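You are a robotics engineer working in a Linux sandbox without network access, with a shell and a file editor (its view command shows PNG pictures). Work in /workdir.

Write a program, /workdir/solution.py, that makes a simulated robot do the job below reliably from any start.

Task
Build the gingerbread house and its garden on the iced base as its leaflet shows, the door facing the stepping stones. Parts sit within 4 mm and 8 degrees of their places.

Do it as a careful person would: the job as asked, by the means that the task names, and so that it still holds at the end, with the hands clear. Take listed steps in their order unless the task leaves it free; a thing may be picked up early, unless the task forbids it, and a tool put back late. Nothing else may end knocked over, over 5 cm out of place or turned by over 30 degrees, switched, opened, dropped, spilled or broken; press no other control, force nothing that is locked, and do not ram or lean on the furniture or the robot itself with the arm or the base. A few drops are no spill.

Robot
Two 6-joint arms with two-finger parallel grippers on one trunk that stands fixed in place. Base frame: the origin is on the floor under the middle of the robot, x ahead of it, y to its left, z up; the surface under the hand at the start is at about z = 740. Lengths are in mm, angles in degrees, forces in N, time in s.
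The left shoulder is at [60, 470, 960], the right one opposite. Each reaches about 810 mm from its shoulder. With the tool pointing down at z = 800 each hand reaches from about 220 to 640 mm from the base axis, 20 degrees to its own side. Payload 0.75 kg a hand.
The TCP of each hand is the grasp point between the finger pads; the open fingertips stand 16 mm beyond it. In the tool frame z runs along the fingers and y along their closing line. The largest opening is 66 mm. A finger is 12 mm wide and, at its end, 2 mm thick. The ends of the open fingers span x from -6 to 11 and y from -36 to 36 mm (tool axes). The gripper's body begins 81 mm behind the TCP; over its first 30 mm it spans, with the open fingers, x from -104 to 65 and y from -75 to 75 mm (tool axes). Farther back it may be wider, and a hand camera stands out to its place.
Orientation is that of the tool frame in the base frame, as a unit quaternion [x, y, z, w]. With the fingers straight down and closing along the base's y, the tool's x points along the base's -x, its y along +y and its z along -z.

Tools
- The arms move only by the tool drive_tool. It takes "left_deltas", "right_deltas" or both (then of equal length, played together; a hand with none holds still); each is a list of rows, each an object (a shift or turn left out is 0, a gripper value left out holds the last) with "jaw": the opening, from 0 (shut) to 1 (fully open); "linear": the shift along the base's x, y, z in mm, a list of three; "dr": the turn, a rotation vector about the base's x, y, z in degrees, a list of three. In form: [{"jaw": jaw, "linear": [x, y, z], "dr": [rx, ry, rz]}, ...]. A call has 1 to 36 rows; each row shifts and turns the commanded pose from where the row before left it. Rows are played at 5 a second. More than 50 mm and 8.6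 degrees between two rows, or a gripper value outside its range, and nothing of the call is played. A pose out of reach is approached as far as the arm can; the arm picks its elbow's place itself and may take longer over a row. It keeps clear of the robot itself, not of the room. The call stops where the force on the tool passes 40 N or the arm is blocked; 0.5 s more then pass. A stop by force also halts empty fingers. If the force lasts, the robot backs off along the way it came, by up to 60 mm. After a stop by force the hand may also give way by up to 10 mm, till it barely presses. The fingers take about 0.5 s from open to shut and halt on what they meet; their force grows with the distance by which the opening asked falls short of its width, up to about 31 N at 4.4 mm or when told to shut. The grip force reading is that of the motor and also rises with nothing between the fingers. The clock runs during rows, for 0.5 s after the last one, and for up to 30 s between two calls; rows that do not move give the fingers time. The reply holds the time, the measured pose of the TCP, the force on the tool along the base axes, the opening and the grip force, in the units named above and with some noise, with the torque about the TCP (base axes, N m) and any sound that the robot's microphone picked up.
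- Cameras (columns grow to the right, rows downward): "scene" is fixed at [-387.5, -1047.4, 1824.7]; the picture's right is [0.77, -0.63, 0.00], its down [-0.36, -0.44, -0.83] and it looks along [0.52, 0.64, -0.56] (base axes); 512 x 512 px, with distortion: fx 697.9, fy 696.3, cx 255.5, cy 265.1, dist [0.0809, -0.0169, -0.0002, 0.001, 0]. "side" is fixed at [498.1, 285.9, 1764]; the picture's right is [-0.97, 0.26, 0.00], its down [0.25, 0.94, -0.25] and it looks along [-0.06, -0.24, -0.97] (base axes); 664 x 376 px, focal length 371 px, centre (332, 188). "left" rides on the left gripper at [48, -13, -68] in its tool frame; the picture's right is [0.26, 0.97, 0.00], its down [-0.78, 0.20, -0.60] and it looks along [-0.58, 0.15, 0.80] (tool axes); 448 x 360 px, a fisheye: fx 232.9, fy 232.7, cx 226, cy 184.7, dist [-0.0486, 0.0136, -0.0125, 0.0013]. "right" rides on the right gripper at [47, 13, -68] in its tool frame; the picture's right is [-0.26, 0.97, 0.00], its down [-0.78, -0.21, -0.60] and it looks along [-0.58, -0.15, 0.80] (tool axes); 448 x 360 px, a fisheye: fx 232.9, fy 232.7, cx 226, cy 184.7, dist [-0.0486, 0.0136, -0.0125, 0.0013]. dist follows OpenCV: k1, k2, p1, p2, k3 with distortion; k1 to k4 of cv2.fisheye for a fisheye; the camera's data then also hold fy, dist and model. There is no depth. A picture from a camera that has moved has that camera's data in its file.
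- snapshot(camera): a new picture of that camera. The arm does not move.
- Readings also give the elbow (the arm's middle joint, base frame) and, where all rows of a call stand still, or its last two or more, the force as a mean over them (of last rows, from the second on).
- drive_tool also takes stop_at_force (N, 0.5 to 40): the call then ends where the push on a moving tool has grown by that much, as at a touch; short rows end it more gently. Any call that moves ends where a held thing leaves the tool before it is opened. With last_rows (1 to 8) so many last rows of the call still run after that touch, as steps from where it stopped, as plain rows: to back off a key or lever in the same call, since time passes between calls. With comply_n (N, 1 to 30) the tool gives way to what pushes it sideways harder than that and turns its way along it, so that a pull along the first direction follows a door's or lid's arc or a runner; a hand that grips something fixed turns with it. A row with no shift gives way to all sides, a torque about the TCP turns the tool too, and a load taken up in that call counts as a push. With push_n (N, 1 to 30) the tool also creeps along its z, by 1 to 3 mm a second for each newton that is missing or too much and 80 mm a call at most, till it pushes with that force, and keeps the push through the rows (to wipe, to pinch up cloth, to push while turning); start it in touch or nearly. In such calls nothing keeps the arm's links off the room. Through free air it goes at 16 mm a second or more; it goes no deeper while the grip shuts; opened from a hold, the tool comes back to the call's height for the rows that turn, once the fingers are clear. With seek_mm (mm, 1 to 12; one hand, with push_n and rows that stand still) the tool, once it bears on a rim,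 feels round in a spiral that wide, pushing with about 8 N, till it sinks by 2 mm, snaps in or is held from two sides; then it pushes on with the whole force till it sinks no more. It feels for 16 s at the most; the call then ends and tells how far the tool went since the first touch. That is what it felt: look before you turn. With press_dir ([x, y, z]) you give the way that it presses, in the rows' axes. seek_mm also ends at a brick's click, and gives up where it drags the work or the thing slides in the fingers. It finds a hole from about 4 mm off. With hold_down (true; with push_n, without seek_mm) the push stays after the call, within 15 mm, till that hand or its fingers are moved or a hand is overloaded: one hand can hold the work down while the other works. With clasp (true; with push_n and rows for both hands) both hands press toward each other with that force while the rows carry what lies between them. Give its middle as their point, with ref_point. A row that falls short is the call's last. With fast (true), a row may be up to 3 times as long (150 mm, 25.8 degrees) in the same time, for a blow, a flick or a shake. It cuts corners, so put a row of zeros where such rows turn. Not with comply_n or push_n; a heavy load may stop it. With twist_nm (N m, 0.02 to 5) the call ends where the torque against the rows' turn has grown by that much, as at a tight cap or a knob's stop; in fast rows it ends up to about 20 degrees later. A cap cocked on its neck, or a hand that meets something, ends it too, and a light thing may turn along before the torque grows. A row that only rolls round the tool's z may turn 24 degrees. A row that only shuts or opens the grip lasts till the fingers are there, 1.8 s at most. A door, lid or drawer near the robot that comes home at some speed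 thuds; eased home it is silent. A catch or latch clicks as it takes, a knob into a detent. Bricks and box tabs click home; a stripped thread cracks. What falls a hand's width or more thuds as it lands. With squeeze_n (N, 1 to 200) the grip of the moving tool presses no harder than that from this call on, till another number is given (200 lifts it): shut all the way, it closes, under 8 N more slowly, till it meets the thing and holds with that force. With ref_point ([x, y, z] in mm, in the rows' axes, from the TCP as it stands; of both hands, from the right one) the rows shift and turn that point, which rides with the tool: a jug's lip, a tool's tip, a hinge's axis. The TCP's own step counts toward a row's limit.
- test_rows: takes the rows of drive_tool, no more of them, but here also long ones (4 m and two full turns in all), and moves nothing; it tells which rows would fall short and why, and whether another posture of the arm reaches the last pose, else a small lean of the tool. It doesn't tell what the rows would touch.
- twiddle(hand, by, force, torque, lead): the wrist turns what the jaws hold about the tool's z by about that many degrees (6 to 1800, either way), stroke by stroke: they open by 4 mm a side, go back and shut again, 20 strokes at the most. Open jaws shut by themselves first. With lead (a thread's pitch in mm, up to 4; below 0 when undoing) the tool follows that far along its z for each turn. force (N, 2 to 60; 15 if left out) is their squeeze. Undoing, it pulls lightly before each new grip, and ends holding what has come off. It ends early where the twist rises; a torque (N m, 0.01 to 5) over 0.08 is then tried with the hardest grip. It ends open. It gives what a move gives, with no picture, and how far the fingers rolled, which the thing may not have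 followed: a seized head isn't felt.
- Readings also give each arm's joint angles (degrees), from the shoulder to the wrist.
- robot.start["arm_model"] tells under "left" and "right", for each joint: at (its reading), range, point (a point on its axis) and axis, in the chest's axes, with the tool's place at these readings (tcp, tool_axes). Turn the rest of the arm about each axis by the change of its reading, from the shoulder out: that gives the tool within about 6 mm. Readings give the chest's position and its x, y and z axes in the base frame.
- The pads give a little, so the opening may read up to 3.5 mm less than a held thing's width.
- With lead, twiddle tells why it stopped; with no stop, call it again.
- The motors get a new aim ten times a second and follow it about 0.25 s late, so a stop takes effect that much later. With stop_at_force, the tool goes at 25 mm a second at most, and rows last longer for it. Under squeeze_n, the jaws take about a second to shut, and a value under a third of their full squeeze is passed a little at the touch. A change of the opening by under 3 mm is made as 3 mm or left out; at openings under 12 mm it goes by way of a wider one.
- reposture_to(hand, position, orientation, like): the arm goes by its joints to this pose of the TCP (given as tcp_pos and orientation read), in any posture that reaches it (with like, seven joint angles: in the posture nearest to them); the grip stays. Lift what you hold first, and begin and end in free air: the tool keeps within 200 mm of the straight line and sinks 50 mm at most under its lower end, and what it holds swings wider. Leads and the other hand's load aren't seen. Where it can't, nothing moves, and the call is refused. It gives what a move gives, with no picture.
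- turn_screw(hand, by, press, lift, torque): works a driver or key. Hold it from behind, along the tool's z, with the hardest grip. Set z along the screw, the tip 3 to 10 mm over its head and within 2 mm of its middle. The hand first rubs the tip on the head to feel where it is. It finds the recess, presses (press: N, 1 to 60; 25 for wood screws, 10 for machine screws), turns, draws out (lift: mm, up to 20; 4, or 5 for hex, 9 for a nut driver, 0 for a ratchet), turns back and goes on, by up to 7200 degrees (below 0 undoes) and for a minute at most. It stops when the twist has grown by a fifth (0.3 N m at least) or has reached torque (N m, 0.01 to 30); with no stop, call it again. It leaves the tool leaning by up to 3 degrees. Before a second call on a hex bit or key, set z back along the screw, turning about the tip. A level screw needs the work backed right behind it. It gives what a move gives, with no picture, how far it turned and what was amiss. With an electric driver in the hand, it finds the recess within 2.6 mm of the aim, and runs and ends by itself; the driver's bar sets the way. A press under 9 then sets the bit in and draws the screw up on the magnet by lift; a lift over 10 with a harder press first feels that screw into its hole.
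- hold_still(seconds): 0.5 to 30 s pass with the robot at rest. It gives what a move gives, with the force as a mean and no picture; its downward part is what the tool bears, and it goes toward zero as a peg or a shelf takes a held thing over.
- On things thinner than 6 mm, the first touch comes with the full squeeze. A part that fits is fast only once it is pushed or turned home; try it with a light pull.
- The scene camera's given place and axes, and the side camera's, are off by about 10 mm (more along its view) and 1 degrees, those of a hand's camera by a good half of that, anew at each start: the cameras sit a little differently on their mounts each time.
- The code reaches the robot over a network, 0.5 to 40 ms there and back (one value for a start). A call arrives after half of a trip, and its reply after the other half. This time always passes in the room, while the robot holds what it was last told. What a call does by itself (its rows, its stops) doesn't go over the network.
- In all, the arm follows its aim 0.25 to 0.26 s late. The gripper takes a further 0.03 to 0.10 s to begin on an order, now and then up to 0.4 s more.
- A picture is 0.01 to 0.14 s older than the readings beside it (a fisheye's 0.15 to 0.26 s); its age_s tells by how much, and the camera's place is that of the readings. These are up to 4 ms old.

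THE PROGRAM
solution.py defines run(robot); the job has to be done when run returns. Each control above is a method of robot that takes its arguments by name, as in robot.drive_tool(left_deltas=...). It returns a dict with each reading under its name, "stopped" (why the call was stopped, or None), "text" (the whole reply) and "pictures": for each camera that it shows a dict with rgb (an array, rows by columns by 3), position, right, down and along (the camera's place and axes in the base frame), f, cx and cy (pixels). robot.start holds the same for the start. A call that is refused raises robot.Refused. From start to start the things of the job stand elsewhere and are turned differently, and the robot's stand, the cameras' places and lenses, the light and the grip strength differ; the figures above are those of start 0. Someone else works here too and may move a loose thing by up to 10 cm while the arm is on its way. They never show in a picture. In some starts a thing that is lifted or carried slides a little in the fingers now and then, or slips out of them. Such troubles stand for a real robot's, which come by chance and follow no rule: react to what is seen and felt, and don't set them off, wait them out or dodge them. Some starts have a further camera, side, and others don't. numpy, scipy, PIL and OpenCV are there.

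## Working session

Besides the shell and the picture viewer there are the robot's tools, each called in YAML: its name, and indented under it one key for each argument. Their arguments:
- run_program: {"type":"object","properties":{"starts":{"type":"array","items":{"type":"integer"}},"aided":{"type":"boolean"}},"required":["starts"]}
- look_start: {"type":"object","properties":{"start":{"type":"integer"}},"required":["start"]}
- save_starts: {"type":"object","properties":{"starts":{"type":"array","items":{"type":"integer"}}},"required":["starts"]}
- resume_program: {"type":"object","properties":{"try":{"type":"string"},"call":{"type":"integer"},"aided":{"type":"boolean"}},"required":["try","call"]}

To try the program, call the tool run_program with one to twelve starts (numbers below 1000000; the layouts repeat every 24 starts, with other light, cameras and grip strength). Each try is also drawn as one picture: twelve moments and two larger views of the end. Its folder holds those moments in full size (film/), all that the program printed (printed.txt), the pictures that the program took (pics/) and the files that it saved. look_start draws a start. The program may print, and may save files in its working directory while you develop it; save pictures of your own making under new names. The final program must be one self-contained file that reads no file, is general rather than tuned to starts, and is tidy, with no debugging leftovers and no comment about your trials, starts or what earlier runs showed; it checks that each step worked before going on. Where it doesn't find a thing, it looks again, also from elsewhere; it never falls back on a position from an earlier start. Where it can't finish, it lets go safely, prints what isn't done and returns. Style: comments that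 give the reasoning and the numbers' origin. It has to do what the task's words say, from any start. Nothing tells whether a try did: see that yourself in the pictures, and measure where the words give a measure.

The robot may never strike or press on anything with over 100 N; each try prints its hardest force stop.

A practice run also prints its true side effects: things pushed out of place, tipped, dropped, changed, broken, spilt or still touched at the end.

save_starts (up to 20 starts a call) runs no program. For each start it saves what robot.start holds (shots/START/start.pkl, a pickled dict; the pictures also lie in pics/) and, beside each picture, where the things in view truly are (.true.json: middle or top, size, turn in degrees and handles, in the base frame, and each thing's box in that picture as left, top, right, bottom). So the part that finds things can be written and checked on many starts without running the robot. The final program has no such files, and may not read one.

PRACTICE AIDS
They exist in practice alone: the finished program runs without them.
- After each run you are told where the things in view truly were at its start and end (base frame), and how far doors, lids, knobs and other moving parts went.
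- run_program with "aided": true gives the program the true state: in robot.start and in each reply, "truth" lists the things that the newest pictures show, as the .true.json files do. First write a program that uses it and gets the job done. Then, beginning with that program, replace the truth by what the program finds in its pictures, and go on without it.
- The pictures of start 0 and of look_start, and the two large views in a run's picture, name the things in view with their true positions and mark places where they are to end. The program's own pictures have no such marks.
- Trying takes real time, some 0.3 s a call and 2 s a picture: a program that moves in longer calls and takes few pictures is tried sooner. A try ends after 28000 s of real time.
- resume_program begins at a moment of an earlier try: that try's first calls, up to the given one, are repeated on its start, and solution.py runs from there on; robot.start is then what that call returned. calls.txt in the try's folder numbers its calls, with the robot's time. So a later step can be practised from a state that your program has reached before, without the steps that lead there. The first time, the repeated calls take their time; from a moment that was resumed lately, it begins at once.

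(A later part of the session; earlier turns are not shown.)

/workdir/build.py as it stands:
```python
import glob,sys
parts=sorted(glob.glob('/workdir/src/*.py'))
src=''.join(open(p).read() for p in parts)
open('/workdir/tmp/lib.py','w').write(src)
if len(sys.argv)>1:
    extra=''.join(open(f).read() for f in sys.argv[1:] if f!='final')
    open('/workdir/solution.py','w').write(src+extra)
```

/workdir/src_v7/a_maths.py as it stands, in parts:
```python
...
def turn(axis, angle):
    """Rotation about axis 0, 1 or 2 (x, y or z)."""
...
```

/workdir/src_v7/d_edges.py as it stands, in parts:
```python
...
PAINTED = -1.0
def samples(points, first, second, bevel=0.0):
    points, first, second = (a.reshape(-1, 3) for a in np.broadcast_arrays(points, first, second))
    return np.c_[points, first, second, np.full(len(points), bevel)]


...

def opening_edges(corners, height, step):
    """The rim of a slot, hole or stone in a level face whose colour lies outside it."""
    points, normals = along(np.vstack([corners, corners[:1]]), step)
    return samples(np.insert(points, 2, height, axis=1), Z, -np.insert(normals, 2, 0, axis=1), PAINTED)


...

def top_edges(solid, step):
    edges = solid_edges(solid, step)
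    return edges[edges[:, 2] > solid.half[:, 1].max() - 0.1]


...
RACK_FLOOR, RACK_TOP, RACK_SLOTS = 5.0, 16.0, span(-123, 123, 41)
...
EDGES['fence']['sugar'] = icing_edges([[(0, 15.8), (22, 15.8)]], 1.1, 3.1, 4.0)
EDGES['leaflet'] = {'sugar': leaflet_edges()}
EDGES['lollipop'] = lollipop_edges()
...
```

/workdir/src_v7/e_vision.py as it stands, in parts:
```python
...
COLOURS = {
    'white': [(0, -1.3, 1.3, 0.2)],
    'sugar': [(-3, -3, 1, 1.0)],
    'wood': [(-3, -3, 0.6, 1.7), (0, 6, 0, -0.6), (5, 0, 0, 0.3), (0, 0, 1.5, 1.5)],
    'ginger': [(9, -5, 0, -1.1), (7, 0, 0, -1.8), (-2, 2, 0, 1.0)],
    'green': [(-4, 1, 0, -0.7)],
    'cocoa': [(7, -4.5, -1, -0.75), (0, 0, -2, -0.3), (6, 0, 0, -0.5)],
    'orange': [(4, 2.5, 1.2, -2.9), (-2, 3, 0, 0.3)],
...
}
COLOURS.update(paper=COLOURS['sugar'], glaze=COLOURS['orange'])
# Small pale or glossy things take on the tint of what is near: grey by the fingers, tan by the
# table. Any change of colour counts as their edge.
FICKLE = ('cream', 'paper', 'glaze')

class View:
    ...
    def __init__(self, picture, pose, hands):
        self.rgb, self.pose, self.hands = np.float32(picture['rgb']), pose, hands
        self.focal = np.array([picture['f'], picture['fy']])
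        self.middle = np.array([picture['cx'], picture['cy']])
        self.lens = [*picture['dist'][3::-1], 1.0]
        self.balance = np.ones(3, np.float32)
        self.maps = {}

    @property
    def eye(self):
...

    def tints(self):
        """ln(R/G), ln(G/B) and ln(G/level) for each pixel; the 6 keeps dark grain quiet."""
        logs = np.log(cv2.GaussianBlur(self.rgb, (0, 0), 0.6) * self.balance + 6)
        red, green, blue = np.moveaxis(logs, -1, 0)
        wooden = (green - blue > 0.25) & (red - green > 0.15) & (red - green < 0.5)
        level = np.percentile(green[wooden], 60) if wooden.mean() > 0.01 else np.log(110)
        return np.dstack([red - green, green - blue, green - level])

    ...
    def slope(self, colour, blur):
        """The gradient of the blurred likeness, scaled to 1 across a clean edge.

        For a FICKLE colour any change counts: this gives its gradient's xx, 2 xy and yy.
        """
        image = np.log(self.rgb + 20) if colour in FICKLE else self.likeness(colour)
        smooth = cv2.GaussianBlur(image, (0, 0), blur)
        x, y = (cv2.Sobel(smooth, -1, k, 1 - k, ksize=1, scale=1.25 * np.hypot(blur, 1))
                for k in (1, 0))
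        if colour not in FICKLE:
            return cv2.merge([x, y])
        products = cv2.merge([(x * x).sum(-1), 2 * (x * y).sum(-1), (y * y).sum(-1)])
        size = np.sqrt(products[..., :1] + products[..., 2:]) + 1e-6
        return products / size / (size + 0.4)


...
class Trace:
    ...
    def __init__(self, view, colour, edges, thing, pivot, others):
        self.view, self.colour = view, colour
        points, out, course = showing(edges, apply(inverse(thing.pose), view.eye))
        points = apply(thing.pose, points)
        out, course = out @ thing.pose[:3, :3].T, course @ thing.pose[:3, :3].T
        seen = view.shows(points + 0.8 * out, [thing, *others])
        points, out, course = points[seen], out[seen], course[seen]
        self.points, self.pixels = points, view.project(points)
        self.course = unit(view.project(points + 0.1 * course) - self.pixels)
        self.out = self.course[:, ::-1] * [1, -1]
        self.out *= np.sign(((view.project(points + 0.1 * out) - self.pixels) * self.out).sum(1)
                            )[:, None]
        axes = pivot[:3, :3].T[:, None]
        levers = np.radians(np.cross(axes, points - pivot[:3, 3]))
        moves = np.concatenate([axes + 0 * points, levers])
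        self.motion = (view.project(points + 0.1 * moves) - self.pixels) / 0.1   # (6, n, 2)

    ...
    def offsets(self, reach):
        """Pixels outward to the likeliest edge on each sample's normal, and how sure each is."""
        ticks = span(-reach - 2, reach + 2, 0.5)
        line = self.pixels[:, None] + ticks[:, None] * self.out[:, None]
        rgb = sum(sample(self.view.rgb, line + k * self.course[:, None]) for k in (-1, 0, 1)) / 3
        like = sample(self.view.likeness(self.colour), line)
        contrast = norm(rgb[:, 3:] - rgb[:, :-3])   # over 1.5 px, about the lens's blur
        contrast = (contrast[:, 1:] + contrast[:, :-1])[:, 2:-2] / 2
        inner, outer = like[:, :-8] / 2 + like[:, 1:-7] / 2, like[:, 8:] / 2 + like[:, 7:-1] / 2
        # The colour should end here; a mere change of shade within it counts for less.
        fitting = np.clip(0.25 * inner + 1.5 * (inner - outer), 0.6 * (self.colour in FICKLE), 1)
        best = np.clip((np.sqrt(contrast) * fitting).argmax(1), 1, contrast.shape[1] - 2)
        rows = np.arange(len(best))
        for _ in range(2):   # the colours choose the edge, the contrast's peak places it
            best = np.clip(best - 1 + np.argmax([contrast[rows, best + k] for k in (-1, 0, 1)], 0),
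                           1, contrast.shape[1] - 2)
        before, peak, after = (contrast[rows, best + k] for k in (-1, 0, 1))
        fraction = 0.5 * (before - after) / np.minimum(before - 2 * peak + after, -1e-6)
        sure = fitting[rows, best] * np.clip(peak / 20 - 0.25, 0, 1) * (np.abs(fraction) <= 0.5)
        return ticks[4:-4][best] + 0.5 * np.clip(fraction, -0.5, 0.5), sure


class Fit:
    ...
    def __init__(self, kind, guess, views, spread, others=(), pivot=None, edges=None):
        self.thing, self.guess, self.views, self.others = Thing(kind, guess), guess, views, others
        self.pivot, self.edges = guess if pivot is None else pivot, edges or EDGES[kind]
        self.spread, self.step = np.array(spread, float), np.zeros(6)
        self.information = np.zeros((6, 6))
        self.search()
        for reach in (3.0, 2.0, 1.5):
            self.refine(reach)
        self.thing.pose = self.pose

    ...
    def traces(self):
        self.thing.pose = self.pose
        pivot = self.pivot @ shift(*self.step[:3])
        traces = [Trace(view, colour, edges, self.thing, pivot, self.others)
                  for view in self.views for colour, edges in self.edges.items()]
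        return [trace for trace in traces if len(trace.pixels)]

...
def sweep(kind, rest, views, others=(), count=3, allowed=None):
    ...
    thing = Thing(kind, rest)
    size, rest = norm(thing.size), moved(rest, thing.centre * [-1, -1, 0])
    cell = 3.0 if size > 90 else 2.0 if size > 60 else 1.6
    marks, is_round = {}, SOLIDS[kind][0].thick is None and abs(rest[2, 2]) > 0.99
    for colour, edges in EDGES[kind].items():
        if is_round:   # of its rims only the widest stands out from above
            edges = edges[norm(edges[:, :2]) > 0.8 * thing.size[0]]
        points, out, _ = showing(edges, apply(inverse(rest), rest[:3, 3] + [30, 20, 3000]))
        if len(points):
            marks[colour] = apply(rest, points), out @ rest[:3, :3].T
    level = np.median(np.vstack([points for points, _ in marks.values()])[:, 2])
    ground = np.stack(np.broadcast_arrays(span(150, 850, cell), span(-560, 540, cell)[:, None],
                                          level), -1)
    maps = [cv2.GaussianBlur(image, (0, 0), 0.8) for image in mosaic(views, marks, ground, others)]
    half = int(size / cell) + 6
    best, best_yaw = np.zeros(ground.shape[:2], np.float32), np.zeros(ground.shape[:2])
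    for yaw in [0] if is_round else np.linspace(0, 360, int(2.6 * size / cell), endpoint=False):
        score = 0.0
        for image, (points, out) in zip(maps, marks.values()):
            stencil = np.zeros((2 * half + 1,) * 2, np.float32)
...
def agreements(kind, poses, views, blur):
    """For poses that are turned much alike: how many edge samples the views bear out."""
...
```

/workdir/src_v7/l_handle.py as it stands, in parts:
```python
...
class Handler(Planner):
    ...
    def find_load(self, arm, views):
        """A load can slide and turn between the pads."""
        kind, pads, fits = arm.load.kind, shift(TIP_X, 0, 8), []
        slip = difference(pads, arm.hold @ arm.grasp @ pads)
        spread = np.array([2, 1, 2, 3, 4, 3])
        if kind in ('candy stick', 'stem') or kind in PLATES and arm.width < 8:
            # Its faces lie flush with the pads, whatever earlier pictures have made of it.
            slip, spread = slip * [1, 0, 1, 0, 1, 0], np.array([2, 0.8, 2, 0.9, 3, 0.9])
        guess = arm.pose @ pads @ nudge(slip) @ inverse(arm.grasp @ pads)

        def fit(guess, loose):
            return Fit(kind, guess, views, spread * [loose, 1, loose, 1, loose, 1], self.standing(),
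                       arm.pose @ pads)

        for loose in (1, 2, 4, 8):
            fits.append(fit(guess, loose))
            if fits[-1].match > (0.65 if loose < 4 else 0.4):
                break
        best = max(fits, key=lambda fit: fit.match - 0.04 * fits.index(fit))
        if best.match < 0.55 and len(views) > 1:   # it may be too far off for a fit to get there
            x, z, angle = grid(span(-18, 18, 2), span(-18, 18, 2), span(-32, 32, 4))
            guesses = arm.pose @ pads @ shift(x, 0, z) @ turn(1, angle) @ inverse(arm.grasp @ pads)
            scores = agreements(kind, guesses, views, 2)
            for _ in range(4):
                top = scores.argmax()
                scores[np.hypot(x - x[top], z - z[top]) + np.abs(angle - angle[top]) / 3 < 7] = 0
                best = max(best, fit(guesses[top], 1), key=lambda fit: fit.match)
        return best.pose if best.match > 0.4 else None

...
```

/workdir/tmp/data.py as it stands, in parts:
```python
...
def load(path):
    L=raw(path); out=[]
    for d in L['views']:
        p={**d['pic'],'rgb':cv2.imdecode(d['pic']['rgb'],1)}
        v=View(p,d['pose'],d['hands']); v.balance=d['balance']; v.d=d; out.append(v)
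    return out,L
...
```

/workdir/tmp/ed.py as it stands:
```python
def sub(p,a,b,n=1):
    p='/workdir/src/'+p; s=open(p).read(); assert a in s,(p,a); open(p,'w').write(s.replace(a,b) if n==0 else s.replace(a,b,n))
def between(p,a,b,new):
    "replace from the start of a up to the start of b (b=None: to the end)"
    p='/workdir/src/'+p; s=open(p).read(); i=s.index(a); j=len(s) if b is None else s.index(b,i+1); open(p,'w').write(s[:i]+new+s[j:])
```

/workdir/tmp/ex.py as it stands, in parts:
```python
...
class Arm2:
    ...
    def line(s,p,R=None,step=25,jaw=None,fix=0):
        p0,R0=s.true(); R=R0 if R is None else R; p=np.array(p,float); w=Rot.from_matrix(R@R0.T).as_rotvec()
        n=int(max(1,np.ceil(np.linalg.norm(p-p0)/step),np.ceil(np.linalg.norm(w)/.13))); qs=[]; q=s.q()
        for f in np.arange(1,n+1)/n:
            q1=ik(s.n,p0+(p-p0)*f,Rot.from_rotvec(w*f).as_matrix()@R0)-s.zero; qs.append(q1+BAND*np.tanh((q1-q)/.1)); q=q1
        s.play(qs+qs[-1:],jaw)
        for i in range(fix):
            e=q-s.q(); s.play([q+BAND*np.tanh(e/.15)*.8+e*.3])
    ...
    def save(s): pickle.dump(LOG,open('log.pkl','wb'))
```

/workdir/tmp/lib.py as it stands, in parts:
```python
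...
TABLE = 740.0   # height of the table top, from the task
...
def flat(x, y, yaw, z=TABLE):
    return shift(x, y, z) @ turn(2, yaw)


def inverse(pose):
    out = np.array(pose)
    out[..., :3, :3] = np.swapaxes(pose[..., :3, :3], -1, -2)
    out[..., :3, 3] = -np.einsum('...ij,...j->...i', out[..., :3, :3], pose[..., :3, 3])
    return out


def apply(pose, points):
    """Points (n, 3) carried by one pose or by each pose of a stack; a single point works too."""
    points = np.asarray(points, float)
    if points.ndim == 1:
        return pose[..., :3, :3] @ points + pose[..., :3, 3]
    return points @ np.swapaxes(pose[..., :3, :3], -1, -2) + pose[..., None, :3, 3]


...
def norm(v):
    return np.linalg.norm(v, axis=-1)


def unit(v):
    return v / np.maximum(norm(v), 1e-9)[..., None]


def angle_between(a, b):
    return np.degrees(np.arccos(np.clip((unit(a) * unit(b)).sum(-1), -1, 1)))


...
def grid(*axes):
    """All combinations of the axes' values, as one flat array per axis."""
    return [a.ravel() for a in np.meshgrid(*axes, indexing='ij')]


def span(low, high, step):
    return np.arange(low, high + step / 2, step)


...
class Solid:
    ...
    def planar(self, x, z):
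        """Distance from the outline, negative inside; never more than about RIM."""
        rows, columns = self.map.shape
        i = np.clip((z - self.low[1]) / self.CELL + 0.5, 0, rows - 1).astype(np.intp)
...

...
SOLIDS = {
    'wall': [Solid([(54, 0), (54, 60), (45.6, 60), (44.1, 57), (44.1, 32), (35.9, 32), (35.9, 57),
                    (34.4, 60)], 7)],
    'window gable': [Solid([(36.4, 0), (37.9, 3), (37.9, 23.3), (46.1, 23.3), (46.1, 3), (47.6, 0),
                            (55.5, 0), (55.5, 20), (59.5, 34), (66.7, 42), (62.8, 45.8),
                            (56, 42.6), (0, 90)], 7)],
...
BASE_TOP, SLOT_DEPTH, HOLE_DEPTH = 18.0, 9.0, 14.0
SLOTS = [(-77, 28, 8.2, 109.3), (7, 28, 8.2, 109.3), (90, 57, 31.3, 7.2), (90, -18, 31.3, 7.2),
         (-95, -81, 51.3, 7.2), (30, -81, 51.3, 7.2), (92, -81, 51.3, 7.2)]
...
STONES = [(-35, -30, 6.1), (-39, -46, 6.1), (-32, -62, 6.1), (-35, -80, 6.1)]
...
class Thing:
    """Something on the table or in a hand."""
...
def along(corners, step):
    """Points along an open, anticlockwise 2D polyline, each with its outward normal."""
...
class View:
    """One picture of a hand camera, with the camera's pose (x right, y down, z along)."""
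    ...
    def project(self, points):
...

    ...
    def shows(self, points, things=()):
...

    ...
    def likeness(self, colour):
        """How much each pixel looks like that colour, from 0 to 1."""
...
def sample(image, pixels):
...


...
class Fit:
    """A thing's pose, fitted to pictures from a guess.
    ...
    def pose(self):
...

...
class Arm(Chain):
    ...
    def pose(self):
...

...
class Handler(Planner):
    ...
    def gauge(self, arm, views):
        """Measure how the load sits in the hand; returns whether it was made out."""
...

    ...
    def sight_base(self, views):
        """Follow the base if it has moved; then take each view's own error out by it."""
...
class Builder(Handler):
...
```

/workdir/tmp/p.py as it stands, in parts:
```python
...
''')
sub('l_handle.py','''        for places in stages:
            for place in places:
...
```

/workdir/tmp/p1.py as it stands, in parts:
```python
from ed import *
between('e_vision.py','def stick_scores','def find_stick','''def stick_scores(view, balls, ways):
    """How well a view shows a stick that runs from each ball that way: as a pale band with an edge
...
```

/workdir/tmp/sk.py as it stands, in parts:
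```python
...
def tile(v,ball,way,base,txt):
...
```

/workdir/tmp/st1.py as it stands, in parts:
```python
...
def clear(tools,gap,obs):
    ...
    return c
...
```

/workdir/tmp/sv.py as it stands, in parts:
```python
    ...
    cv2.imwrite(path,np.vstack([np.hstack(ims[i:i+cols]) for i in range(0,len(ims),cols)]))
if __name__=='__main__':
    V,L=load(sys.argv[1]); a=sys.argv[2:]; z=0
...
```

```bash
cd /workdir/tmp && cat > fc2.py <<'E'
"colour samples on faces of well-placed fences, and on their backgrounds"
from sv import *
D=pickle.load(open('FV.pkl','rb')); rows=[]; rng=np.random.default_rng(0)
def mk(d):
    v=View({**d['pic'],'rgb':cv2.imdecode(d['pic']['rgb'],1)},d['pose'],d['hands']); v.balance=d['balance']; v.d=d; return v
sol=SOLIDS['fence'][0]
loop=np.vstack([sol.outline,sol.outline[:1]]); p2,n2=along(loop,2.0)
keep=np.array([min(norm(p-c) for c in sol.outline)>1.6 for p in p2]); p2,n2=p2[keep],n2[keep]
RP,RN=np.insert(p2,1,0,axis=1),np.insert(n2,1,0,axis=1)
x,z=grid(span(-24,24,3),span(2,36,3)); ins=(sol.planar(x,z)<-2)&(abs(z-15.8)>3.5); x,z=x[ins],z[ins]
FP=np.vstack([RP]+[np.c_[x,0*x+3*s,z] for s in(1,-1)]); FN=np.vstack([RN]+[np.tile(s*Y,(len(x),1)) for s in(1,-1)])
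if __name__=='__main__':
  for run,i,d in D:
    T=[Thing(k,p) for k,p,s,h in d['things']]
    v=mk(d); base=[t for t in T if t.kind=='base'][0]
    if norm(v.eye-base.centre)>330: continue
    f=Fit('base',base.pose,[v],[1,1,1,.25,.25,.25],[t for t in T if t is not base])
    if f.match<.55 or f.count<50: continue
    v.pose=base.pose@inverse(f.pose)@v.pose; v.likeness('cocoa'); ti=v.maps['tints']
    for t,(k,p,s,h) in zip(T,d['things']):
        if k!='fence' or not s: continue
        if run[-3:] in('134','142') and (inverse(base.pose)@p)[0,3]<-50: continue
        P,N=apply(p,FP),FN@p[:3,:3].T
        ok=((unit(v.eye-P)*N).sum(1)>.35)&v.shows(P+.7*N,T)
        if ok.any(): rows+=[(0,int(run[-3:]),*c,n[2]) for c,n in zip(sample(ti,v.project(P[ok])[None])[0],N[ok])]
    # slots without a part, icing, table
    for cls,P in ((1,np.array([(x+dx,y,BASE_TOP) for x,y,_,_ in SLOTS[4:] for dx in span(-20,20,4)])),
                  (2,np.c_[rng.uniform(-122,122,40),rng.choice([-73,-70,-89,-66],40),np.full(40,BASE_TOP)]),
                  (3,np.c_[rng.uniform(-150,150,20),rng.uniform(-150,-110,20),np.zeros(20)])):
        P=apply(base.pose,P); ok=v.shows(P+.7*Z,T)
        if ok.any(): rows+=[(cls,int(run[-3:]),*c,0) for c in sample(ti,v.project(P[ok])[None])[0]]
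  np.save('FC.npy',np.array(rows)); print(len(rows))
E
time python3 fc2.py && cat > fc3.py <<'E'
import numpy as np,cv2
R=np.load('FC.npy'); ims=[]
for (a,b,ra,rb) in ((2,3,(-.1,1.1),(-.2,1)),(2,4,(-.1,1.1),(-2.5,1)),(None,4,(-.4,.8),(-2.5,1))):
    im=np.full((500,500,3),255,np.uint8)
    for r in R[np.random.default_rng(0).permutation(len(R))[:30000]]:
        x=r[a] if a else r[2]-.7*r[3]; y=r[b]
        col=[(0,0,200) if r[5]<.3 else (200,0,200),(0,0,0),(200,150,0),(0,170,0)][int(r[0])]
        cv2.circle(im,(int((x-ra[0])/(ra[1]-ra[0])*500),int(500-(y-rb[0])/(rb[1]-rb[0])*500)),1,col,-1)
    for t in np.arange(-3,1.2,.2):
        x=int((t-ra[0])/(ra[1]-ra[0])*500); y=int(500-(t-rb[0])/(rb[1]-rb[0])*500); cv2.putText(im,'%.1f'%t,(x,495),0,.35,(0,0,0)); cv2.putText(im,'%.1f'%t,(0,y),0,.35,(0,0,0)); cv2.line(im,(x,0),(x,500),(220,220,220)); cv2.line(im,(0,y),(500,y),(220,220,220))
    ims.append(im)
cv2.imwrite('a.png',np.hstack(ims))
E
python3 fc3.py
```

```text
34015
real	0m56.306s
user	1m20.950s
sys	0m0.647s
```

View /workdir/tmp/a.png

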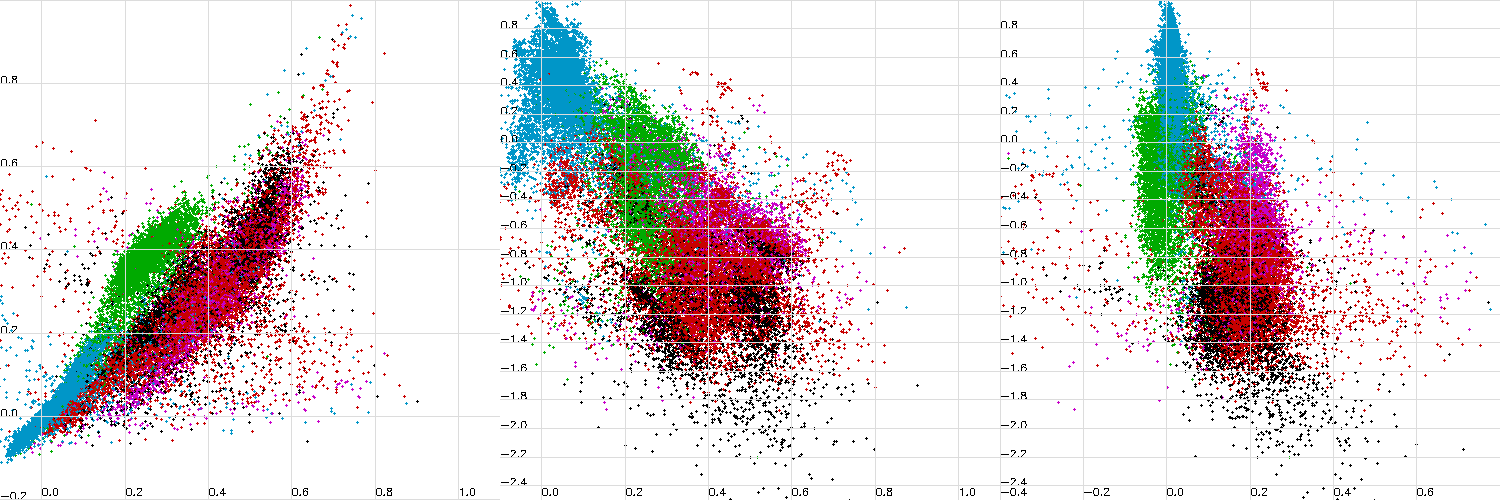

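```bash
cd /workdir/tmp && cat > fe.py <<'E'
"replay the gauging of held fences against the truth"
from sv import *
import lib as S, sys, st, os
from fc2 import mk,D
b=S.Builder(st.Rb(0))
def setup(d):
    b.things=[]; held=None
    for k,p,s,h in d['things']:
        t=S.Thing(k,p); b.things.append(t)
        if k=='base': b.base=t
        if k=='rack': b.rack=t
        if h: held=t
    for t,(k,p,s,h) in zip(b.things,d['things']):
        if s: t.seat=inverse(b.base.pose)@p
    return held
def mkv(d):
    v=S.View({**d['pic'],'rgb':cv2.imdecode(d['pic']['rgb'],1)},d['pose'],d['hands']); v.balance=d['balance']; v.d=d; return v
def truth_of(ds,near):
    best=None
    for d in ds:
        tr=d['truth'] or []; base=[t for t in tr if 'base' in t['name']]
        if not base: continue
        G=flat(*base[0]['centre'][:2],base[0]['yaw'],TABLE)
        for t in tr:
            if 'fence' in t['name']:
                p=apply(inverse(G),t['centre'])
                if best is None or norm(p-near)<norm(best[0]-near): best=(p,t['tilt'])
    return best if best and norm(best[0]-near)<(130 if abs(best[0][0]-near[0])<25 else 0) else None
def replay(runs,show=False):
    res=[]; i=0; hold=None; last=None
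    while i<len(D):
        run,n,d=D[i]; i+=1
        if run[-3:] not in runs: continue
        held=setup(d)
        if held is None or held.kind!='fence': hold=None; continue
        arm=[a for a in b.arms if a.name==d['arm']][0]
        arm.reading,arm.zero,arm.mount=d['reading'],d['zero'],d['mount']
        if norm(arm.pose[:3,3]-held.centre)>(50 if hold is None or last!=arm.name else 130) or hold is not None and last!=arm.name and D[i-2][2]['t']>d['t']-4: continue
        for a in b.arms: a.load=None
        if hold is None or last!=arm.name: hold=inverse(arm.pose)@held.pose; grasp=inverse(hold)
        last=arm.name; ds=[d]
        if i<len(D) and D[i][0]==run and D[i][1]==n+1 and D[i][2]['arm']!=d['arm'] and D[i][2]['t']-d['t']<1.5: ds.append(D[i][2]); i+=1
        arm.load,arm.hold,arm.grasp,arm.width=held,hold,grasp,6; held.pose=arm.pose@hold
        views=[mkv(x) for x in ds]; logged=inverse(b.base.pose)@held.pose
        if norm(logged[:2,3])<140:
            try: b.sight_base(views)
            except S.Trouble: pass
        FITS.clear(); ok=b.gauge(arm,views); hold=arm.hold
        Q=inverse(b.base.pose)@held.pose; c=apply(Q,held.middle); tr=truth_of(ds,c)
        if tr and len(ds)==2:
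            e=c-tr[0]; te=angle_between(Q[:3,2],Z)-tr[1]; m=max(f.match for f in FITS)
            res.append((int(run[-3:]),n,*e,te,m,ok,len(FITS)))
            if show or abs(e[2])>2 or abs(te)>3 or not ok: print(run[-3:],n,'true',tr[0].round(),tr[1],'err',e.round(1),'%.1f m%.2f n%d tries %d'%(te,m,FITS[0].count,len(FITS)),'' if ok else 'UNSEEN',flush=True)
    return np.array(res)
FITS=[]; _i=S.Fit.__init__
def init(s,k,*a,**kw):
    _i(s,k,*a,**kw)
    if k=='fence': FITS.append(s)
S.Fit.__init__=init
if __name__=='__main__':
    R=replay(sys.argv[1].split(','),len(sys.argv)>2)
    print('n',len(R),'rms x,y,z,tilt',np.sqrt((R[:,2:6]**2).mean(0)).round(2),'median',np.median(abs(R[:,2:6]),0).round(2),'match %.2f unseen %d tries %.1f'%(R[:,6].mean(),(R[:,7]==0).sum(),R[:,8].mean()))
E
cat > fe.sh <<'E'
#!/bin/bash
cd /workdir; python3 build.py; cd tmp; export OMP_NUM_THREADS=1 OPENBLAS_NUM_THREADS=1
python3 fe.py 134,136,137,138,139,142 > f1.txt 2>&1 &
python3 fe.py 135,140,141,143 > f2.txt 2>&1; wait; tail -${1:-30} f1.txt f2.txt
E
time bash fe.sh 1; sed -i 's/tail -${1:-30} f1.txt f2.txt/tail -n ${1:-30} f1.txt f2.txt/' fe.sh; tail -n 30 f1.txt f2.txt
```

```text
==> f1.txt <==
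134 323 true [-98. -82.  52.] 1 err [  2.8   1.5 -16.1] -0.9 m0.49 n107 tries 8 
134 325 true [-101.  -83.   52.] 9 err [  5.3   1.2 -15.5] 0.2 m0.35 n90 tries 8 UNSEEN
134 327 true [-100.  -83.   70.] 9 err [  5.4   2.  -67.8] -1.0 m0.51 n117 tries 8 
134 329 true [-104.  -82.  104.] 10 err [  8.5   1.4 -99.4] -9.2 m0.79 n101 tries 3 
134 331 true [-106.  -82.  131.] 10 err [  10.5    0.6 -125.7] -8.4 m0.80 n99 tries 2 
136 331 true [ 30. -81.  36.] 7 err [ 0.5 -0.3 -0.6] -5.1 m0.54 n83 tries 7 
136 333 true [ 27. -80.  34.] 6 err [ 0.9 -0.4 -1.6] -3.8 m0.60 n74 tries 3 
137 280 true [-94. -80.  49.] 1 err [-0.9  0.6 -0.3] -0.9 m0.29 n117 tries 8 UNSEEN
137 284 true [-95. -82.  34.] 1 err [-0.5  1.5  1.1] 3.0 m0.56 n93 tries 7 
137 286 true [-96. -82.  50.] 2 err [0.4 1.2 0.7] 2.0 m0.39 n125 tries 8 UNSEEN
137 288 true [-96. -82.  36.] 6 err [0.4 1.8 3.1] -2.7 m0.49 n113 tries 8 
137 290 true [-96. -82.  49.] 6 err [0.2 3.1 2.7] -2.6 m0.35 n116 tries 8 UNSEEN
137 292 true [-96. -82.  33.] 12 err [1.2 2.5 4.3] -1.5 m0.47 n108 tries 8 
137 294 true [-95. -82.  30.] 2 err [0.1 1.5 2.3] 1.3 m0.51 n68 tries 8 
138 265 true [-93. -81.  45.] 2 err [ 0.2 -1.2 -1.1] -1.1 m0.38 n81 tries 8 UNSEEN
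138 287 true [ 26. -85.  51.] 1 err [ 1.2  2.6 -2.1] -0.2 m0.67 n106 tries 1 
139 379 true [ 29. -82.  48.] 0 err [-0.7 -0.4  0.2] 3.8 m0.66 n108 tries 1 
139 397 true [ 29. -80.  41.] 9 err [-0.4 -2.5 -1.8] -5.3 m0.45 n105 tries 8 
139 401 true [ 28. -82.  37.] 9 err [ 0.7  0.3 -1.9] -4.0 m0.51 n87 tries 7 
139 423 true [ 30. -80.  51.] 8 err [-1.  -2.1 -2.5] -0.1 m0.51 n107 tries 7 
139 427 true [ 30. -81.  51.] 10 err [ 0.1 -0.9  0.2] 3.3 m0.52 n109 tries 7 
139 453 true [ 93. -80.  48.] 1 err [-0.4  0.5  2.3] -0.2 m0.53 n106 tries 8 
139 459 true [ 93. -80.  49.] 1 err [0.2 0.9 2.6] 0.0 m0.51 n105 tries 7 
139 465 true [ 91. -81.  46.] 1 err [1.1 1.4 2.3] 0.7 m0.55 n106 tries 8 
139 469 true [ 92. -81.  39.] 1 err [ 0.1  0.4 -0.3] 3.1 m0.52 n95 tries 7 
142 292 true [-95. -82.  48.] 2 err [ 0.6 -0.4 -9.4] -1.4 m0.57 n94 tries 7 
142 294 true [-98. -81.  46.] 9 err [  2.1  -0.4 -10.4] -2.1 m0.44 n91 tries 8 
142 296 true [-99. -80.  43.] 3 err [  2.   -0.  -10.4] -1.2 m0.45 n75 tries 8 
142 298 true [-98. -80.  37.] 3 err [  0.9  -0.5 -10.5] -0.5 m0.45 n68 tries 7 
n 150 rms x,y,z,tilt [ 1.5   1.08 14.46  1.78] median [0.52 0.62 0.61 0.8 ] match 0.59 unseen 8 tries 4.4

==> f2.txt <==
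141 351 true [-96. -81.  50.] 3 err [-0.4  0.3 -0.1] -2.6 m0.28 n126 tries 8 UNSEEN
141 353 true [-96. -80.  37.] 12 err [-1.4  0.9 -2.4] -2.0 m0.48 n100 tries 7 
141 355 true [-96. -80.  35.] 2 err [-1.5  0.4 -2.3] 2.3 m0.53 n86 tries 7 
141 357 true [-94. -81.  29.] 2 err [-1.8  1.  -2.6] -2.0 m0.38 n67 tries 8 UNSEEN
141 359 true [-94. -82.  50.] 2 err [-4.7  2.1 -5.3] -0.7 m0.41 n121 tries 8 
141 361 true [-94. -83.  42.] 8 err [ 3.  -2.3  3.6] -0.3 m0.44 n99 tries 8 
141 363 true [-94. -83.  50.] 8 err [ 3.3 -2.1  4. ] -0.2 m0.31 n121 tries 8 UNSEEN
141 365 true [-98. -79.  34.] 9 err [-1.4  0.6 -4.7] 3.8 m0.47 n85 tries 8 
141 367 true [-93. -82.  38.] 3 err [-1.6  0.7 -2.3] 0.3 m0.57 n91 tries 3 
141 369 true [-93. -81.  51.] 3 err [-1.1  0.5 -2.3] 0.3 m0.37 n122 tries 8 UNSEEN
141 373 true [-95. -81.  53.] 6 err [-0.8 -0.2 -1.5] 0.3 m0.36 n125 tries 8 UNSEEN
141 375 true [-95. -80.  38.] 9 err [-1.  -0.5 -2.9] 1.9 m0.52 n103 tries 7 
141 377 true [-96. -80.  35.] 2 err [-1.1  0.4 -2.5] -0.7 m0.50 n85 tries 7 
143 295 true [-96. -82.  49.] 1 err [0.1 1.  0.9] 2.5 m0.40 n115 tries 8 UNSEEN
143 302 true [-95. -82.  49.] 1 err [ 0.1 -0.4 -6.1] 7.5 m0.61 n72 tries 3 
143 304 true [-96. -81.  42.] 2 err [ 1.2 -0.7 -6.3] 6.7 m0.62 n64 tries 3 
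143 306 true [-95. -80.  40.] 7 err [-0.2 -0.7 -4.6] -5.4 m0.55 n58 tries 7 
143 324 true [ 29. -81.  35.] 9 err [-1.1  0.1  0.5] -3.3 m0.49 n81 tries 7 
143 342 true [ 92. -81.  35.] 2 err [0.9 2.5 2.4] -0.6 m0.67 n108 tries 3 
n 110 rms x,y,z,tilt [1.04 0.67 1.55 1.52] median [0.68 0.41 0.41 0.59] match 0.64 unseen 6 tries 2.9tail: option used in invalid context -- 1

real	1m41.775s
user	2m35.250s
sys	0m6.300s
```

```bash
cd /workdir/tmp && cat ed.py; sed -n 1,25p ../src/a_maths.py; cat ../src/i_survey.py
```

```text
def sub(p,a,b,n=1):
    p='/workdir/src/'+p; s=open(p).read(); assert a in s,(p,a); open(p,'w').write(s.replace(a,b) if n==0 else s.replace(a,b,n))
def between(p,a,b,new):
    "replace from the start of a up to the start of b (b=None: to the end)"
    p='/workdir/src/'+p; s=open(p).read(); i=s.index(a); j=len(s) if b is None else s.index(b,i+1); open(p,'w').write(s[:i]+new+s[j:])
"""Build the gingerbread house and its garden on the iced base, in the leaflet's order.

Units are mm, degrees and N. A pose is a 4x4 matrix; most helpers take whole stacks of them.
"""
import contextlib
import heapq
import itertools

import cv2
import numpy as np
from scipy.optimize import least_squares
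from scipy.spatial.transform import Rotation

TABLE = 740.0   # height of the table top, from the task
X, Y, Z = np.eye(3)


class Trouble(Exception):
    """A step did not work out; the caller looks again and tries anew."""


# ---------------------------------------------------------------------------------------------
# Poses
# ---------------------------------------------------------------------------------------------



# ---------------------------------------------------------------------------------------------
# Finding things
# ---------------------------------------------------------------------------------------------

def upright(kind, pose):
    """Whether this is a plate that stands in a slot."""
    return kind in PLATES and pose[2, 2] > 0.8


def misfit(thing, pose):
    """How far a part is from a pose: mm at its middle, and degrees. A round part may spin."""
    angle = norm(difference(thing.pose, pose)[3:])
    if SOLIDS[thing.kind][0].thick is None:
        angle = angle_between(thing.pose[:3, 2], pose[:3, 2])
    return norm(thing.centre - apply(pose, thing.middle)), angle


class Surveyor(Bench):
    """The bench, with the means to find out what stands where."""
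    # Points to look at so that the pictures cover all of the table that the arms can reach.
    LOOKOUTS = [(500, -40), (290, -40), (660, -130), (660, -360), (470, -230), (480, -420),
                (280, -330), (280, 180), (430, 290), (610, 270)]

    def __init__(self, robot):
        super().__init__(robot)
        self.calibration = Calibration(self.arms)
        self.missing = []   # the parts whose place is not known
        self.overviews = 0

    def base_in(self, view):
        """The base's pose in one view, free in all six ways: the camera's own errors go in too."""
        others = self.standing(self.base) + [arm.load for arm in self.arms if arm.load]
        if self.base:
            fit = Fit('base', self.base.pose, [view], [4, 4, 3, 1, 1, 1.5], others)
            if fit.match > 0.75 and fit.count > 60:
                return fit
        fits = [Fit('base', pose, [view], [8, 8, 12, 4, 4, 2])
                for pose in sweep('base', flat(0, 0, 0), [view])]
        fits = [fit for fit in fits if fit.match > 0.7 and fit.count > 90]
        return max(fits, key=lambda fit: fit.match * fit.count, default=None)

    def calibrate(self, rounds):
        """Look at the base from postures as unlike each other as may be."""
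        for arm in self.arms:
            seen, lookouts = [], itertools.cycle([(520, -30), (480, 90), (520, -130), (360, 0)])

            def unlike(ways, q):
                apart = [norm((q - earlier) * [1.5, 1.5, 1, 1, 1, 0.5]) for earlier in seen]
                steep = angle_between(ways, Z)
                return np.maximum(steep - 35, 0) / 4 - (np.min(apart, 0) / 12 if seen else 0)

            fit = self.base
            for _ in range(rounds + 5):
                spot = np.r_[self.base.centre[:2] if fit else next(lookouts), TABLE + BASE_TOP + 1]
                view = self.look(spot, [arm], (215, 260, 340) if fit else (300, 380), unlike)
                fit = self.base_in(view)
                if fit:
                    seen.append(arm.q)
                    self.place_base(self.calibration.add(arm, view, fit))
                    self.weigh_colours(arm, view, fit)
                if len(seen) == rounds:
                    break
            else:
                raise Trouble('the iced base was not found')

    def weigh_colours(self, arm, view, fit):
        """The icing is white: it tells the camera's colour cast."""
        x, y = grid(span(-120, 120, 12), span(-84, 84, 12))
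        points = apply(fit.pose, np.c_[x, y, 0 * x + BASE_TOP])
        pixels = view.project(points[view.shows(points, self.standing(self.base))])
        rgb = sample(view.rgb, pixels[None])[0]
        rgb = rgb[(rgb.max(1) < 250) & (rgb[:, 2] > np.median(rgb[:, 2]) - 15)]
        if len(rgb) > 20:
            self.balance[arm] = (self.balance[arm] + np.median(rgb[:, 1:2] / rgb, axis=0)) / 2

    def place_base(self, pose):
        if not self.base:
            self.base = Thing('base', pose)
            self.things.append(self.base)
        for thing in self.things:
            if thing.seat is not None:
                thing.pose = pose @ thing.seat
        self.base.pose = pose

    def fit(self, kind, guess, views, but=(), loose=1.0):
        """Fit a thing that rests on something: it slides and turns more than it tips or rises."""
        pivot, spread = shift(*Thing(kind, guess).centre), [3, 3, 1, 1.5, 1.5, 3]
        if upright(kind, guess):
            pivot, spread = guess, [3, 1, 0.7, 3, 1, 1.5]
        elif kind == 'lollipop':
            down = TABLE + BALL_RADIUS - guess[2, 3]   # a ball that is so low lies on the table
            guess = raised(guess, down * (down > -5))
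            pivot, spread = shift(*guess[:3, 3]), [3, 3, 0.2 if down > -5 else 2, 6, 6, 6]
        elif kind not in RESTS:
            spread = [3, 3, 0.2, 0.03, 0.03, 2]
        others = [thing for thing in self.things if thing not in but]
        return Fit(kind, guess, views, loose * np.array(spread), others, pivot)

    def survey(self):
        """Find the kit's holders and all its parts."""
        self.things, self.missing = [self.base], [kind for kind, _ in PARTS]
        views = self.overview()
        guesses = flat(*grid(span(730, 930, 4), span(-150, 250, 4)), 0)   # it faces the robot
        self.things.append(self.best_fit(
            'leaflet', guesses[[agreements('leaflet', guesses, views, 3).argmax()]], views).thing)
        self.find_rack(views)
        self.far_end, self.left_end = np.inf, self.rack.centre[1] + 125
        guesses = sweep('block', flat(0, 0, 0), views, self.things, 3, self.resting_on(False, 30))
        self.things.append(self.best_fit('block', guesses, views).thing)
        self.right_end = self.things[-1].centre[1] - 115   # the table ends soon after the block
        self.find_missing(views)
        self.floor = TABLE

    def overview(self):
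        """Pictures of the whole table, each time from other places."""
        offset = 45 * bool(self.overviews) * turn(2, 137.5 * self.overviews)[:3, 0]
        views, self.overviews = [], self.overviews + 1
        for spot in self.LOOKOUTS:
            with contextlib.suppress(Trouble):
                views.append(self.look([*spot, TABLE + 20] + offset, distances=(260, 300, 340)))
        return views

    def best_fit(self, kind, guesses, views, but=(), least=0.25):
        fits = [self.fit(kind, guess, views, but) for guess in guesses]
        if not fits or max(fit.match for fit in fits) < least:
            raise Trouble(f'the {kind} was not found')
        return max((fit for fit in fits if fit.match >= least), key=lambda fit: fit.evidence)

    def rack_views(self, pose):
        """Slanting views: from above, a plate is a mere line, and a bare slot passes for a fence."""
        pose = pose @ turn(2, 180 * (pose[0, 0] < 0))
        return [self.look(apply(pose, [x, 0, 50]), distances=(200, 240, 280),
                          wish=from_side(Z - lean * pose[:3, 0], 0.4))
                for x, lean in ((-110, 1.1), (-60, 0.6), (20, 0.6), (100, 0.6))]

    def find_rack(self, views):
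        """Find the rack and its plates, adding to the views."""
        rough = self.best_fit('rack', sweep('rack', flat(0, 0, 0), views, self.things, 1), views,
                              least=0).pose
        views += self.rack_views(rough)
        # One slot looks like the next, so only the rack's ends tell where its middle is, and it
        # takes the plates to tell which parts of it are in sight.
        guesses, known = rough @ shift(span(-82, 82, 41)), len(self.things)
        self.rack = self.best_fit('rack', guesses, views[-4:]).thing
        self.things.append(self.rack)
        self.find_racked(views)
        slots = np.array([thing.pose[:3, 3] for thing in self.things[known + 1:]]).reshape(-1, 3)
        holding = (np.abs(apply(inverse(guesses), slots)[..., 0]) < 135).all(1)
        self.rack.pose = self.best_fit('rack', guesses[holding], views[-4:], [self.rack]).pose
        self.find_racked(views)

    def find_missing(self, views):
        self.find_racked(views)
        for x, lean in ((100, -0.5), (-100, -0.8), (0, 0.5), (100, 0.5)):   # plates hide each other
            if set(self.missing) & set(PLATES):
                with contextlib.suppress(Trouble):
                    way = np.sign(self.rack.pose[0, 0]) * self.rack.pose[:3, 0]
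                    spots = self.rack.centre + x * way + np.outer((-30, 0, 30), Y) + 55 * Z
                    views = views + [self.look(spots, wish=from_side(Z + lean * way, 0.3))]
                    self.find_racked(views[-1:])
        for kind in sorted(self.missing, key=lambda kind: kind == 'stem'):   # the faintest is last
            with contextlib.suppress(Trouble):
                self.things.append(Thing(kind, self.search(kind, views)))
                self.missing.remove(kind)

    def resting_on(self, holder, margin=4.0):
        """Tells where something can lie: on the bare table, or else on a holder's bare top."""
        things = self.standing()

        def allowed(ground):
            low, high = (ground * [1, 1, 0] + (TABLE + height) * Z for height in (3, 24))
            if holder:
                taken = [t.distance(high, margin) < margin for t in things if t.kind in RESTS]
                return ~np.any(taken, axis=0) & np.any(
                    [t.distance(low, 0.1) <= 0 for t in things if t.kind in HOLDERS], axis=0)
            return np.all([t.distance(low, margin) >= margin for t in things]
                          + [ground[..., 1] < self.left_end], axis=0)
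        return allowed

    def find_racked(self, views):
        """Look for the missing plates in the rack's slots, in the views that face each slot best."""
        fits = []
        for slot in RACK_SLOTS:
            line = apply(self.rack.pose, np.c_[[slot] * 9, span(-88, 88, 22), [45] * 9])

            def worth(view):
                ways = view.eye - line
                facing = np.minimum(np.abs(unit(ways) @ self.rack.pose[:3, 0]), 0.55)
                return view.shows(line, self.things) @ (facing / norm(ways) ** 2)

            best = sorted(views, key=worth)[-4:]
            for kind in sorted(set(self.missing) & set(PLATES)):
                room = 96 - SOLIDS[kind][0].size[0]
                places, leans = grid(span(-room, room, 2), (-9, 0, 9))
                poses = self.rack.pose @ flat(slot, places, 90, RACK_FLOOR) @ turn(0, leans)
                scores = agreements(kind, poses, best, 2)
                while scores.max() > 2.4 * len(best):
                    peak = scores.argmax()
                    scores[np.abs(places - places[peak]) < (100 - room) * 0.6] = 0
                    fits.append(self.fit(kind, poses[peak], best))
        for fit in sorted(fits, key=lambda fit: -fit.evidence):
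            if (fit.thing.kind in self.missing and self.plausible(fit.thing)
                    and fit.match > (0.35 if len(views) > 1 else 0.55) and fit.count > 25):
                self.missing.remove(fit.thing.kind)
                self.things.append(fit.thing)

    def lying(self, kind, views):
        """Batches of poses at which a part may lie, the likeliest ways of lying first."""
        for holder in (True, False) if kind in ('cap', 'candy stick') else (False, True):
            level, allowed = TABLE + 19 * holder, self.resting_on(holder)
            for rest in RESTS[kind][::-1 if kind == 'stem' else 1]:
                yield sweep(kind, raised(rest, level), views, self.things, 4, allowed)
            if kind == 'lollipop':   # over an edge or leaning in the block's hole: go by its ball
                for height, lean in [(BALL_RADIUS, 75)] + [(30, 25)] * holder:
                    for ball in sweep(kind, shift(z=level + height), views, self.things, 1,
                                      allowed):
                        yield ball @ turn(2, span(0, 340, 20)) @ turn(0, lean)
        yield [self.base.pose @ seat for each, seat in PARTS if each == kind]
        yield sweep(kind, raised(RESTS[kind][0], TABLE + 19), views, self.things, 4)

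    def search(self, kind, views):
        """The pose of a part of this kind that is not among the known things."""
        def nearest(spot):
            return [view for view in sorted(views, key=lambda view: norm(view.eye - spot))
                    if view.shows(spot[None])[0]][:3]

        batches = ([self.fit(kind, guess, nearest(Thing(kind, guess).centre)) for guess in batch]
                   for batch in self.lying(kind, views))
        for fits in batches:
            fits = [fit for fit in fits if fit.share > 0.3 and self.plausible(fit.thing)]
            for fit in sorted(fits, key=lambda fit: -fit.share)[:2]:
                fit = self.confirm(fit)
                if fit:
                    return fit.pose
        raise Trouble(f'a {kind} was not found')

    def plausible(self, part):
        """Whether a part can be there: it rests on something, and passes through nothing."""
        core = apply(part.pose, PART_BALLS[part.kind][:, :3])
        skin = apply(part.pose, np.vstack(list(EDGES[part.kind].values()))[:, :3])
        rests = np.min([skin[:, 2] - TABLE] + [thing.distance(skin) for thing in self.things]) < 6
        return rests and all(thing.distance(part.centre[None])[0] > 0 if thing.kind in HOLDERS
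                             else (thing.distance(core) < 2).mean() < 0.2 for thing in self.things)

    def refit(self, kind, guess, views, but=(), looseness=(1, 3, 6)):
        """Fit a part that may have shifted or tipped: ever more loosely till it matches well.

        A plate slides along its slot, and leans in it by up to 12 degrees, or by twice that if it
        was knocked; a lollipop rolls. A loose fit may slide along the line of sight, so it has to
        match clearly better.
        """
        best, steps = (-1, None), [shift()]
        if upright(kind, guess):
            steps += [*turn(0, [-8, 8, -18, 18]), *shift([-10, 10, -20, 20])]
        elif kind == 'lollipop' and len(looseness) > 1:
            steps += [*inverse(guess) @ shift(*guess[:3, 3]) @ turn(2, span(0, 340, 20)) @ turn(0, 80)]
        for loose in looseness:
            for step in steps if loose == looseness[0] else steps[:1]:
                fit = self.fit(kind, guess @ step, views, but, loose)
                if loose > 1:
                    fit = self.fit(kind, fit.pose, views, but, 1.5)
                score = fit.match * (fit.count > 12) - 0.025 * (loose - 1)
                score -= min(norm(difference(shift(), step)) / 400, 0.06)
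                best = max(best, (score, fit), key=lambda pair: pair[0])
                if score > 0.72:
                    break
            if best[0] > (0.45 if upright(kind, guess) else 0.7):
                break
        return best[1]

    def examine(self, thing, enough):
        """Fit a part in a close look. One picture hardly tells distance, so a part that is not
        quite as thought gets a second, from aside. A stem or a lollipop that stands is a mere
        disc from above.
        """
        slant = 28 if thing.kind == 'stem' else 50 * (thing.kind == 'lollipop') * thing.pose[2, 2]

        def first(ways, _):
            return 0.1 * np.abs(angle_between(ways, Z) - slant)

        def aside(ways, q):
            apart = angle_between(ways, views[0].eye - thing.centre)
            return 0.15 * np.abs(apart - 45) + first(ways, q) / 3

        spots, views = apply(thing.pose, PART_BALLS[thing.kind][:, :3]), []
        for wish in (across(thing.pose, 1.0) if upright(thing.kind, thing.pose) else first, aside):
            views.append(self.look(spots, wish=wish, but=[thing]))
            fit = self.refit(thing.kind, thing.pose, views, [thing])
            if fit.match > enough and misfit(thing, fit.pose)[0] < 3.5:
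                break
        return fit

    def confirm(self, fit):
        """Bear a fit out by close looks."""
        least = 0.64 if fit.thing.kind == 'stem' else 0.5   # pale wood may pass for a stem
        try:
            fit = self.examine(fit.thing, 0.8)
            if least - 0.12 < fit.match <= least and self.plausible(fit.thing):
                fit = self.examine(fit.thing, 0.8)
        except Trouble:
            return None
        sure = fit.match > least and fit.count > 20
        if fit.thing.kind == 'cap':   # only the dark hole in its underside tells which way up it is
            view, ring = fit.views[0], apply(turn(2, span(0, 315, 45)), 8 * X)
            red = sample(view.rgb, view.project(fit.thing.centre + 7 * Z + [0 * ring, ring]))[..., 0]
            sure &= (red[0, 0] < 0.6 * np.median(red[1])) == (fit.pose[2, 2] < 0)
        return fit if sure and self.plausible(fit.thing) else None
```

```bash
cd /workdir/tmp && python3 - <<'E'
from ed import *
sub('a_maths.py','import contextlib\n','import contextlib\nimport copy\n')
between('d_edges.py','def opening_edges','def top_edges','''def opening_edges(corners, step):
    """The rim of a slot, hole or stone in a level face whose colour lies outside it."""
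    points, normals = along(np.vstack([corners, corners[:1]])[:, :2], step)
    return samples(np.insert(points, 2, corners[0, 2], axis=1), Z, -np.insert(normals, 2, 0, axis=1),
                   PAINTED)


def slot_corners(x, y, length, width, height):
    return np.array([(1, -1, 0), (1, 1, 0), (-1, 1, 0), (-1, -1, 0)]) / 2 * [length, width, 0] + [x, y, height]


def slot_edges(x, y, length, width, height):
    return opening_edges(slot_corners(x, y, length, width, height), 4.0 if max(length, width) < 60 else 7.0)


def hole_edges(x, y, radius, height):
    corners = apply(turn(2, span(0, 324, 36)), X * radius / np.cos(np.radians(18)))
    return opening_edges(corners + [x, y, height], 1e6)


def crease_edges(solid):
    """Where two faces of a plate's rim meet: on glossy chocolate they differ much in shade."""
    sides = along(np.vstack([solid.outline, solid.outline[:1]]), 1e6)[1]
    corners, out = (np.insert(a, 1, 0, axis=1)
                    for a in (solid.outline, unit(sides + np.roll(sides, 1, axis=0))))
    return np.vstack([samples(corners + y * Y, out, np.cross(out, Y), PAINTED) for y in (-1.5, 0, 1.5)])


''')
sub('d_edges.py',"EDGES['leaflet'] =","EDGES['fence']['gloss'] = crease_edges(SOLIDS['fence'][0])\nEDGES['leaflet'] =")
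open('/workdir/src/d_edges.py','a').write('''# Outlines of what looks just like chocolate: the slots with their shadows, and the stones.
DARK = {'base': [slot_edges(x, y, a + 1, b + 1, BASE_TOP)[:, :3] for x, y, a, b in SLOTS]
        + [hole_edges(*stone, BASE_TOP)[:, :3] for stone in STONES],
        'rack': [slot_edges(x, 0, 9.2, 187, RACK_TOP)[:, :3] for x in RACK_SLOTS]}
''')
sub('e_vision.py',"'cocoa': [(7, -4.5, -1, -0.75), (0, 0, -2, -0.3), (6, 0, 0, -0.5)],","'cocoa': [(10, -7, -0.5, -0.9), (0, -4, -1.5, 1.8), (6, 0, 0, -0.5)],")
sub('e_vision.py',"glaze=COLOURS['orange'])","glaze=COLOURS['orange'], gloss=COLOURS['cocoa'])")
sub('e_vision.py',"FICKLE = ('cream', 'paper', 'glaze')","FICKLE = ('cream', 'paper', 'glaze', 'gloss')")
sub('e_vision.py',"        self.maps = {}\n","        self.maps = {}\n        self.heeded = None   # else 0 for the pixels that are to be left out, 1 for the others\n")
sub('e_vision.py',"    def tints(self):",'''    def for_kind(self, kind, things):
        """This view as it serves to find a kind among things: for a fence, without their slots."""
        if kind != 'fence':
            return self
        view, heeded = copy.copy(self), np.ones(self.rgb.shape[:2], np.float32)
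        for thing in things:
            for rim in DARK.get(thing.kind, ()):
                cv2.fillPoly(heeded, [np.int32(np.round(self.project(apply(thing.pose, rim))))], 0)
        view.heeded = cv2.erode(heeded, np.ones((3, 3)))
        return view

    def heeds(self, pixels):
        return 1.0 if self.heeded is None or not len(pixels) else sample(self.heeded, pixels)

    def tints(self):''')
sub('e_vision.py','''        smooth = cv2.GaussianBlur(image, (0, 0), blur)
        x, y = (cv2.Sobel(smooth, -1, k, 1 - k, ksize=1, scale=1.25 * np.hypot(blur, 1))
                for k in (1, 0))
''','''        heeded = 1.0 if self.heeded is None else cv2.merge([self.heeded] * (image.size // self.heeded.size))
        smooth = cv2.GaussianBlur(image * heeded, (0, 0), blur)
        if self.heeded is not None:
            smooth /= cv2.GaussianBlur(heeded, (0, 0), blur) + 1e-3
        x, y = (heeded * cv2.Sobel(smooth, -1, k, 1 - k, ksize=1, scale=1.25 * np.hypot(blur, 1))
                for k in (1, 0))
''')
sub('e_vision.py','''        points, out, course = points[seen], out[seen], course[seen]
''','''        if len(points):
            seen &= np.ravel(view.heeds(view.project(points)[None])) > 0.5
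        points, out, course = points[seen], out[seen], course[seen]
''')
sub('e_vision.py','''        best = np.clip((np.sqrt(contrast)''','''        fitting *= self.view.heeds(line[:, 4:-4])
        best = np.clip((np.sqrt(contrast)''')
sub('e_vision.py','''        self.information = np.zeros((6, 6))
''','''        self.information = np.zeros((6, 6))
        self.sights = [view.for_kind(kind, others) for view in views]
''')
sub('e_vision.py','for view in self.views for colour','for view in self.sights for colour')
sub('l_handle.py','scores = agreements(kind, guesses, views, 2)','scores = agreements(kind, guesses, best.sights, 2)')
E
time bash fe.sh 30
```

```text
==> f1.txt <==
n 150 rms x,y,z,tilt [0.63 0.72 0.62 0.89] median [0.46 0.49 0.38 0.55] match 0.66 unseen 0 tries 2.1

==> f2.txt <==
141 353 true [-96. -80.  37.] 12 err [-0.2 -0.3  0. ] -3.6 m0.56 n110 tries 3 
n 110 rms x,y,z,tilt [0.83 0.51 0.46 0.66] median [0.63 0.4  0.3  0.41] match 0.67 unseen 0 tries 2.1
real	1m55.356s
user	3m18.932s
sys	0m5.816s
```

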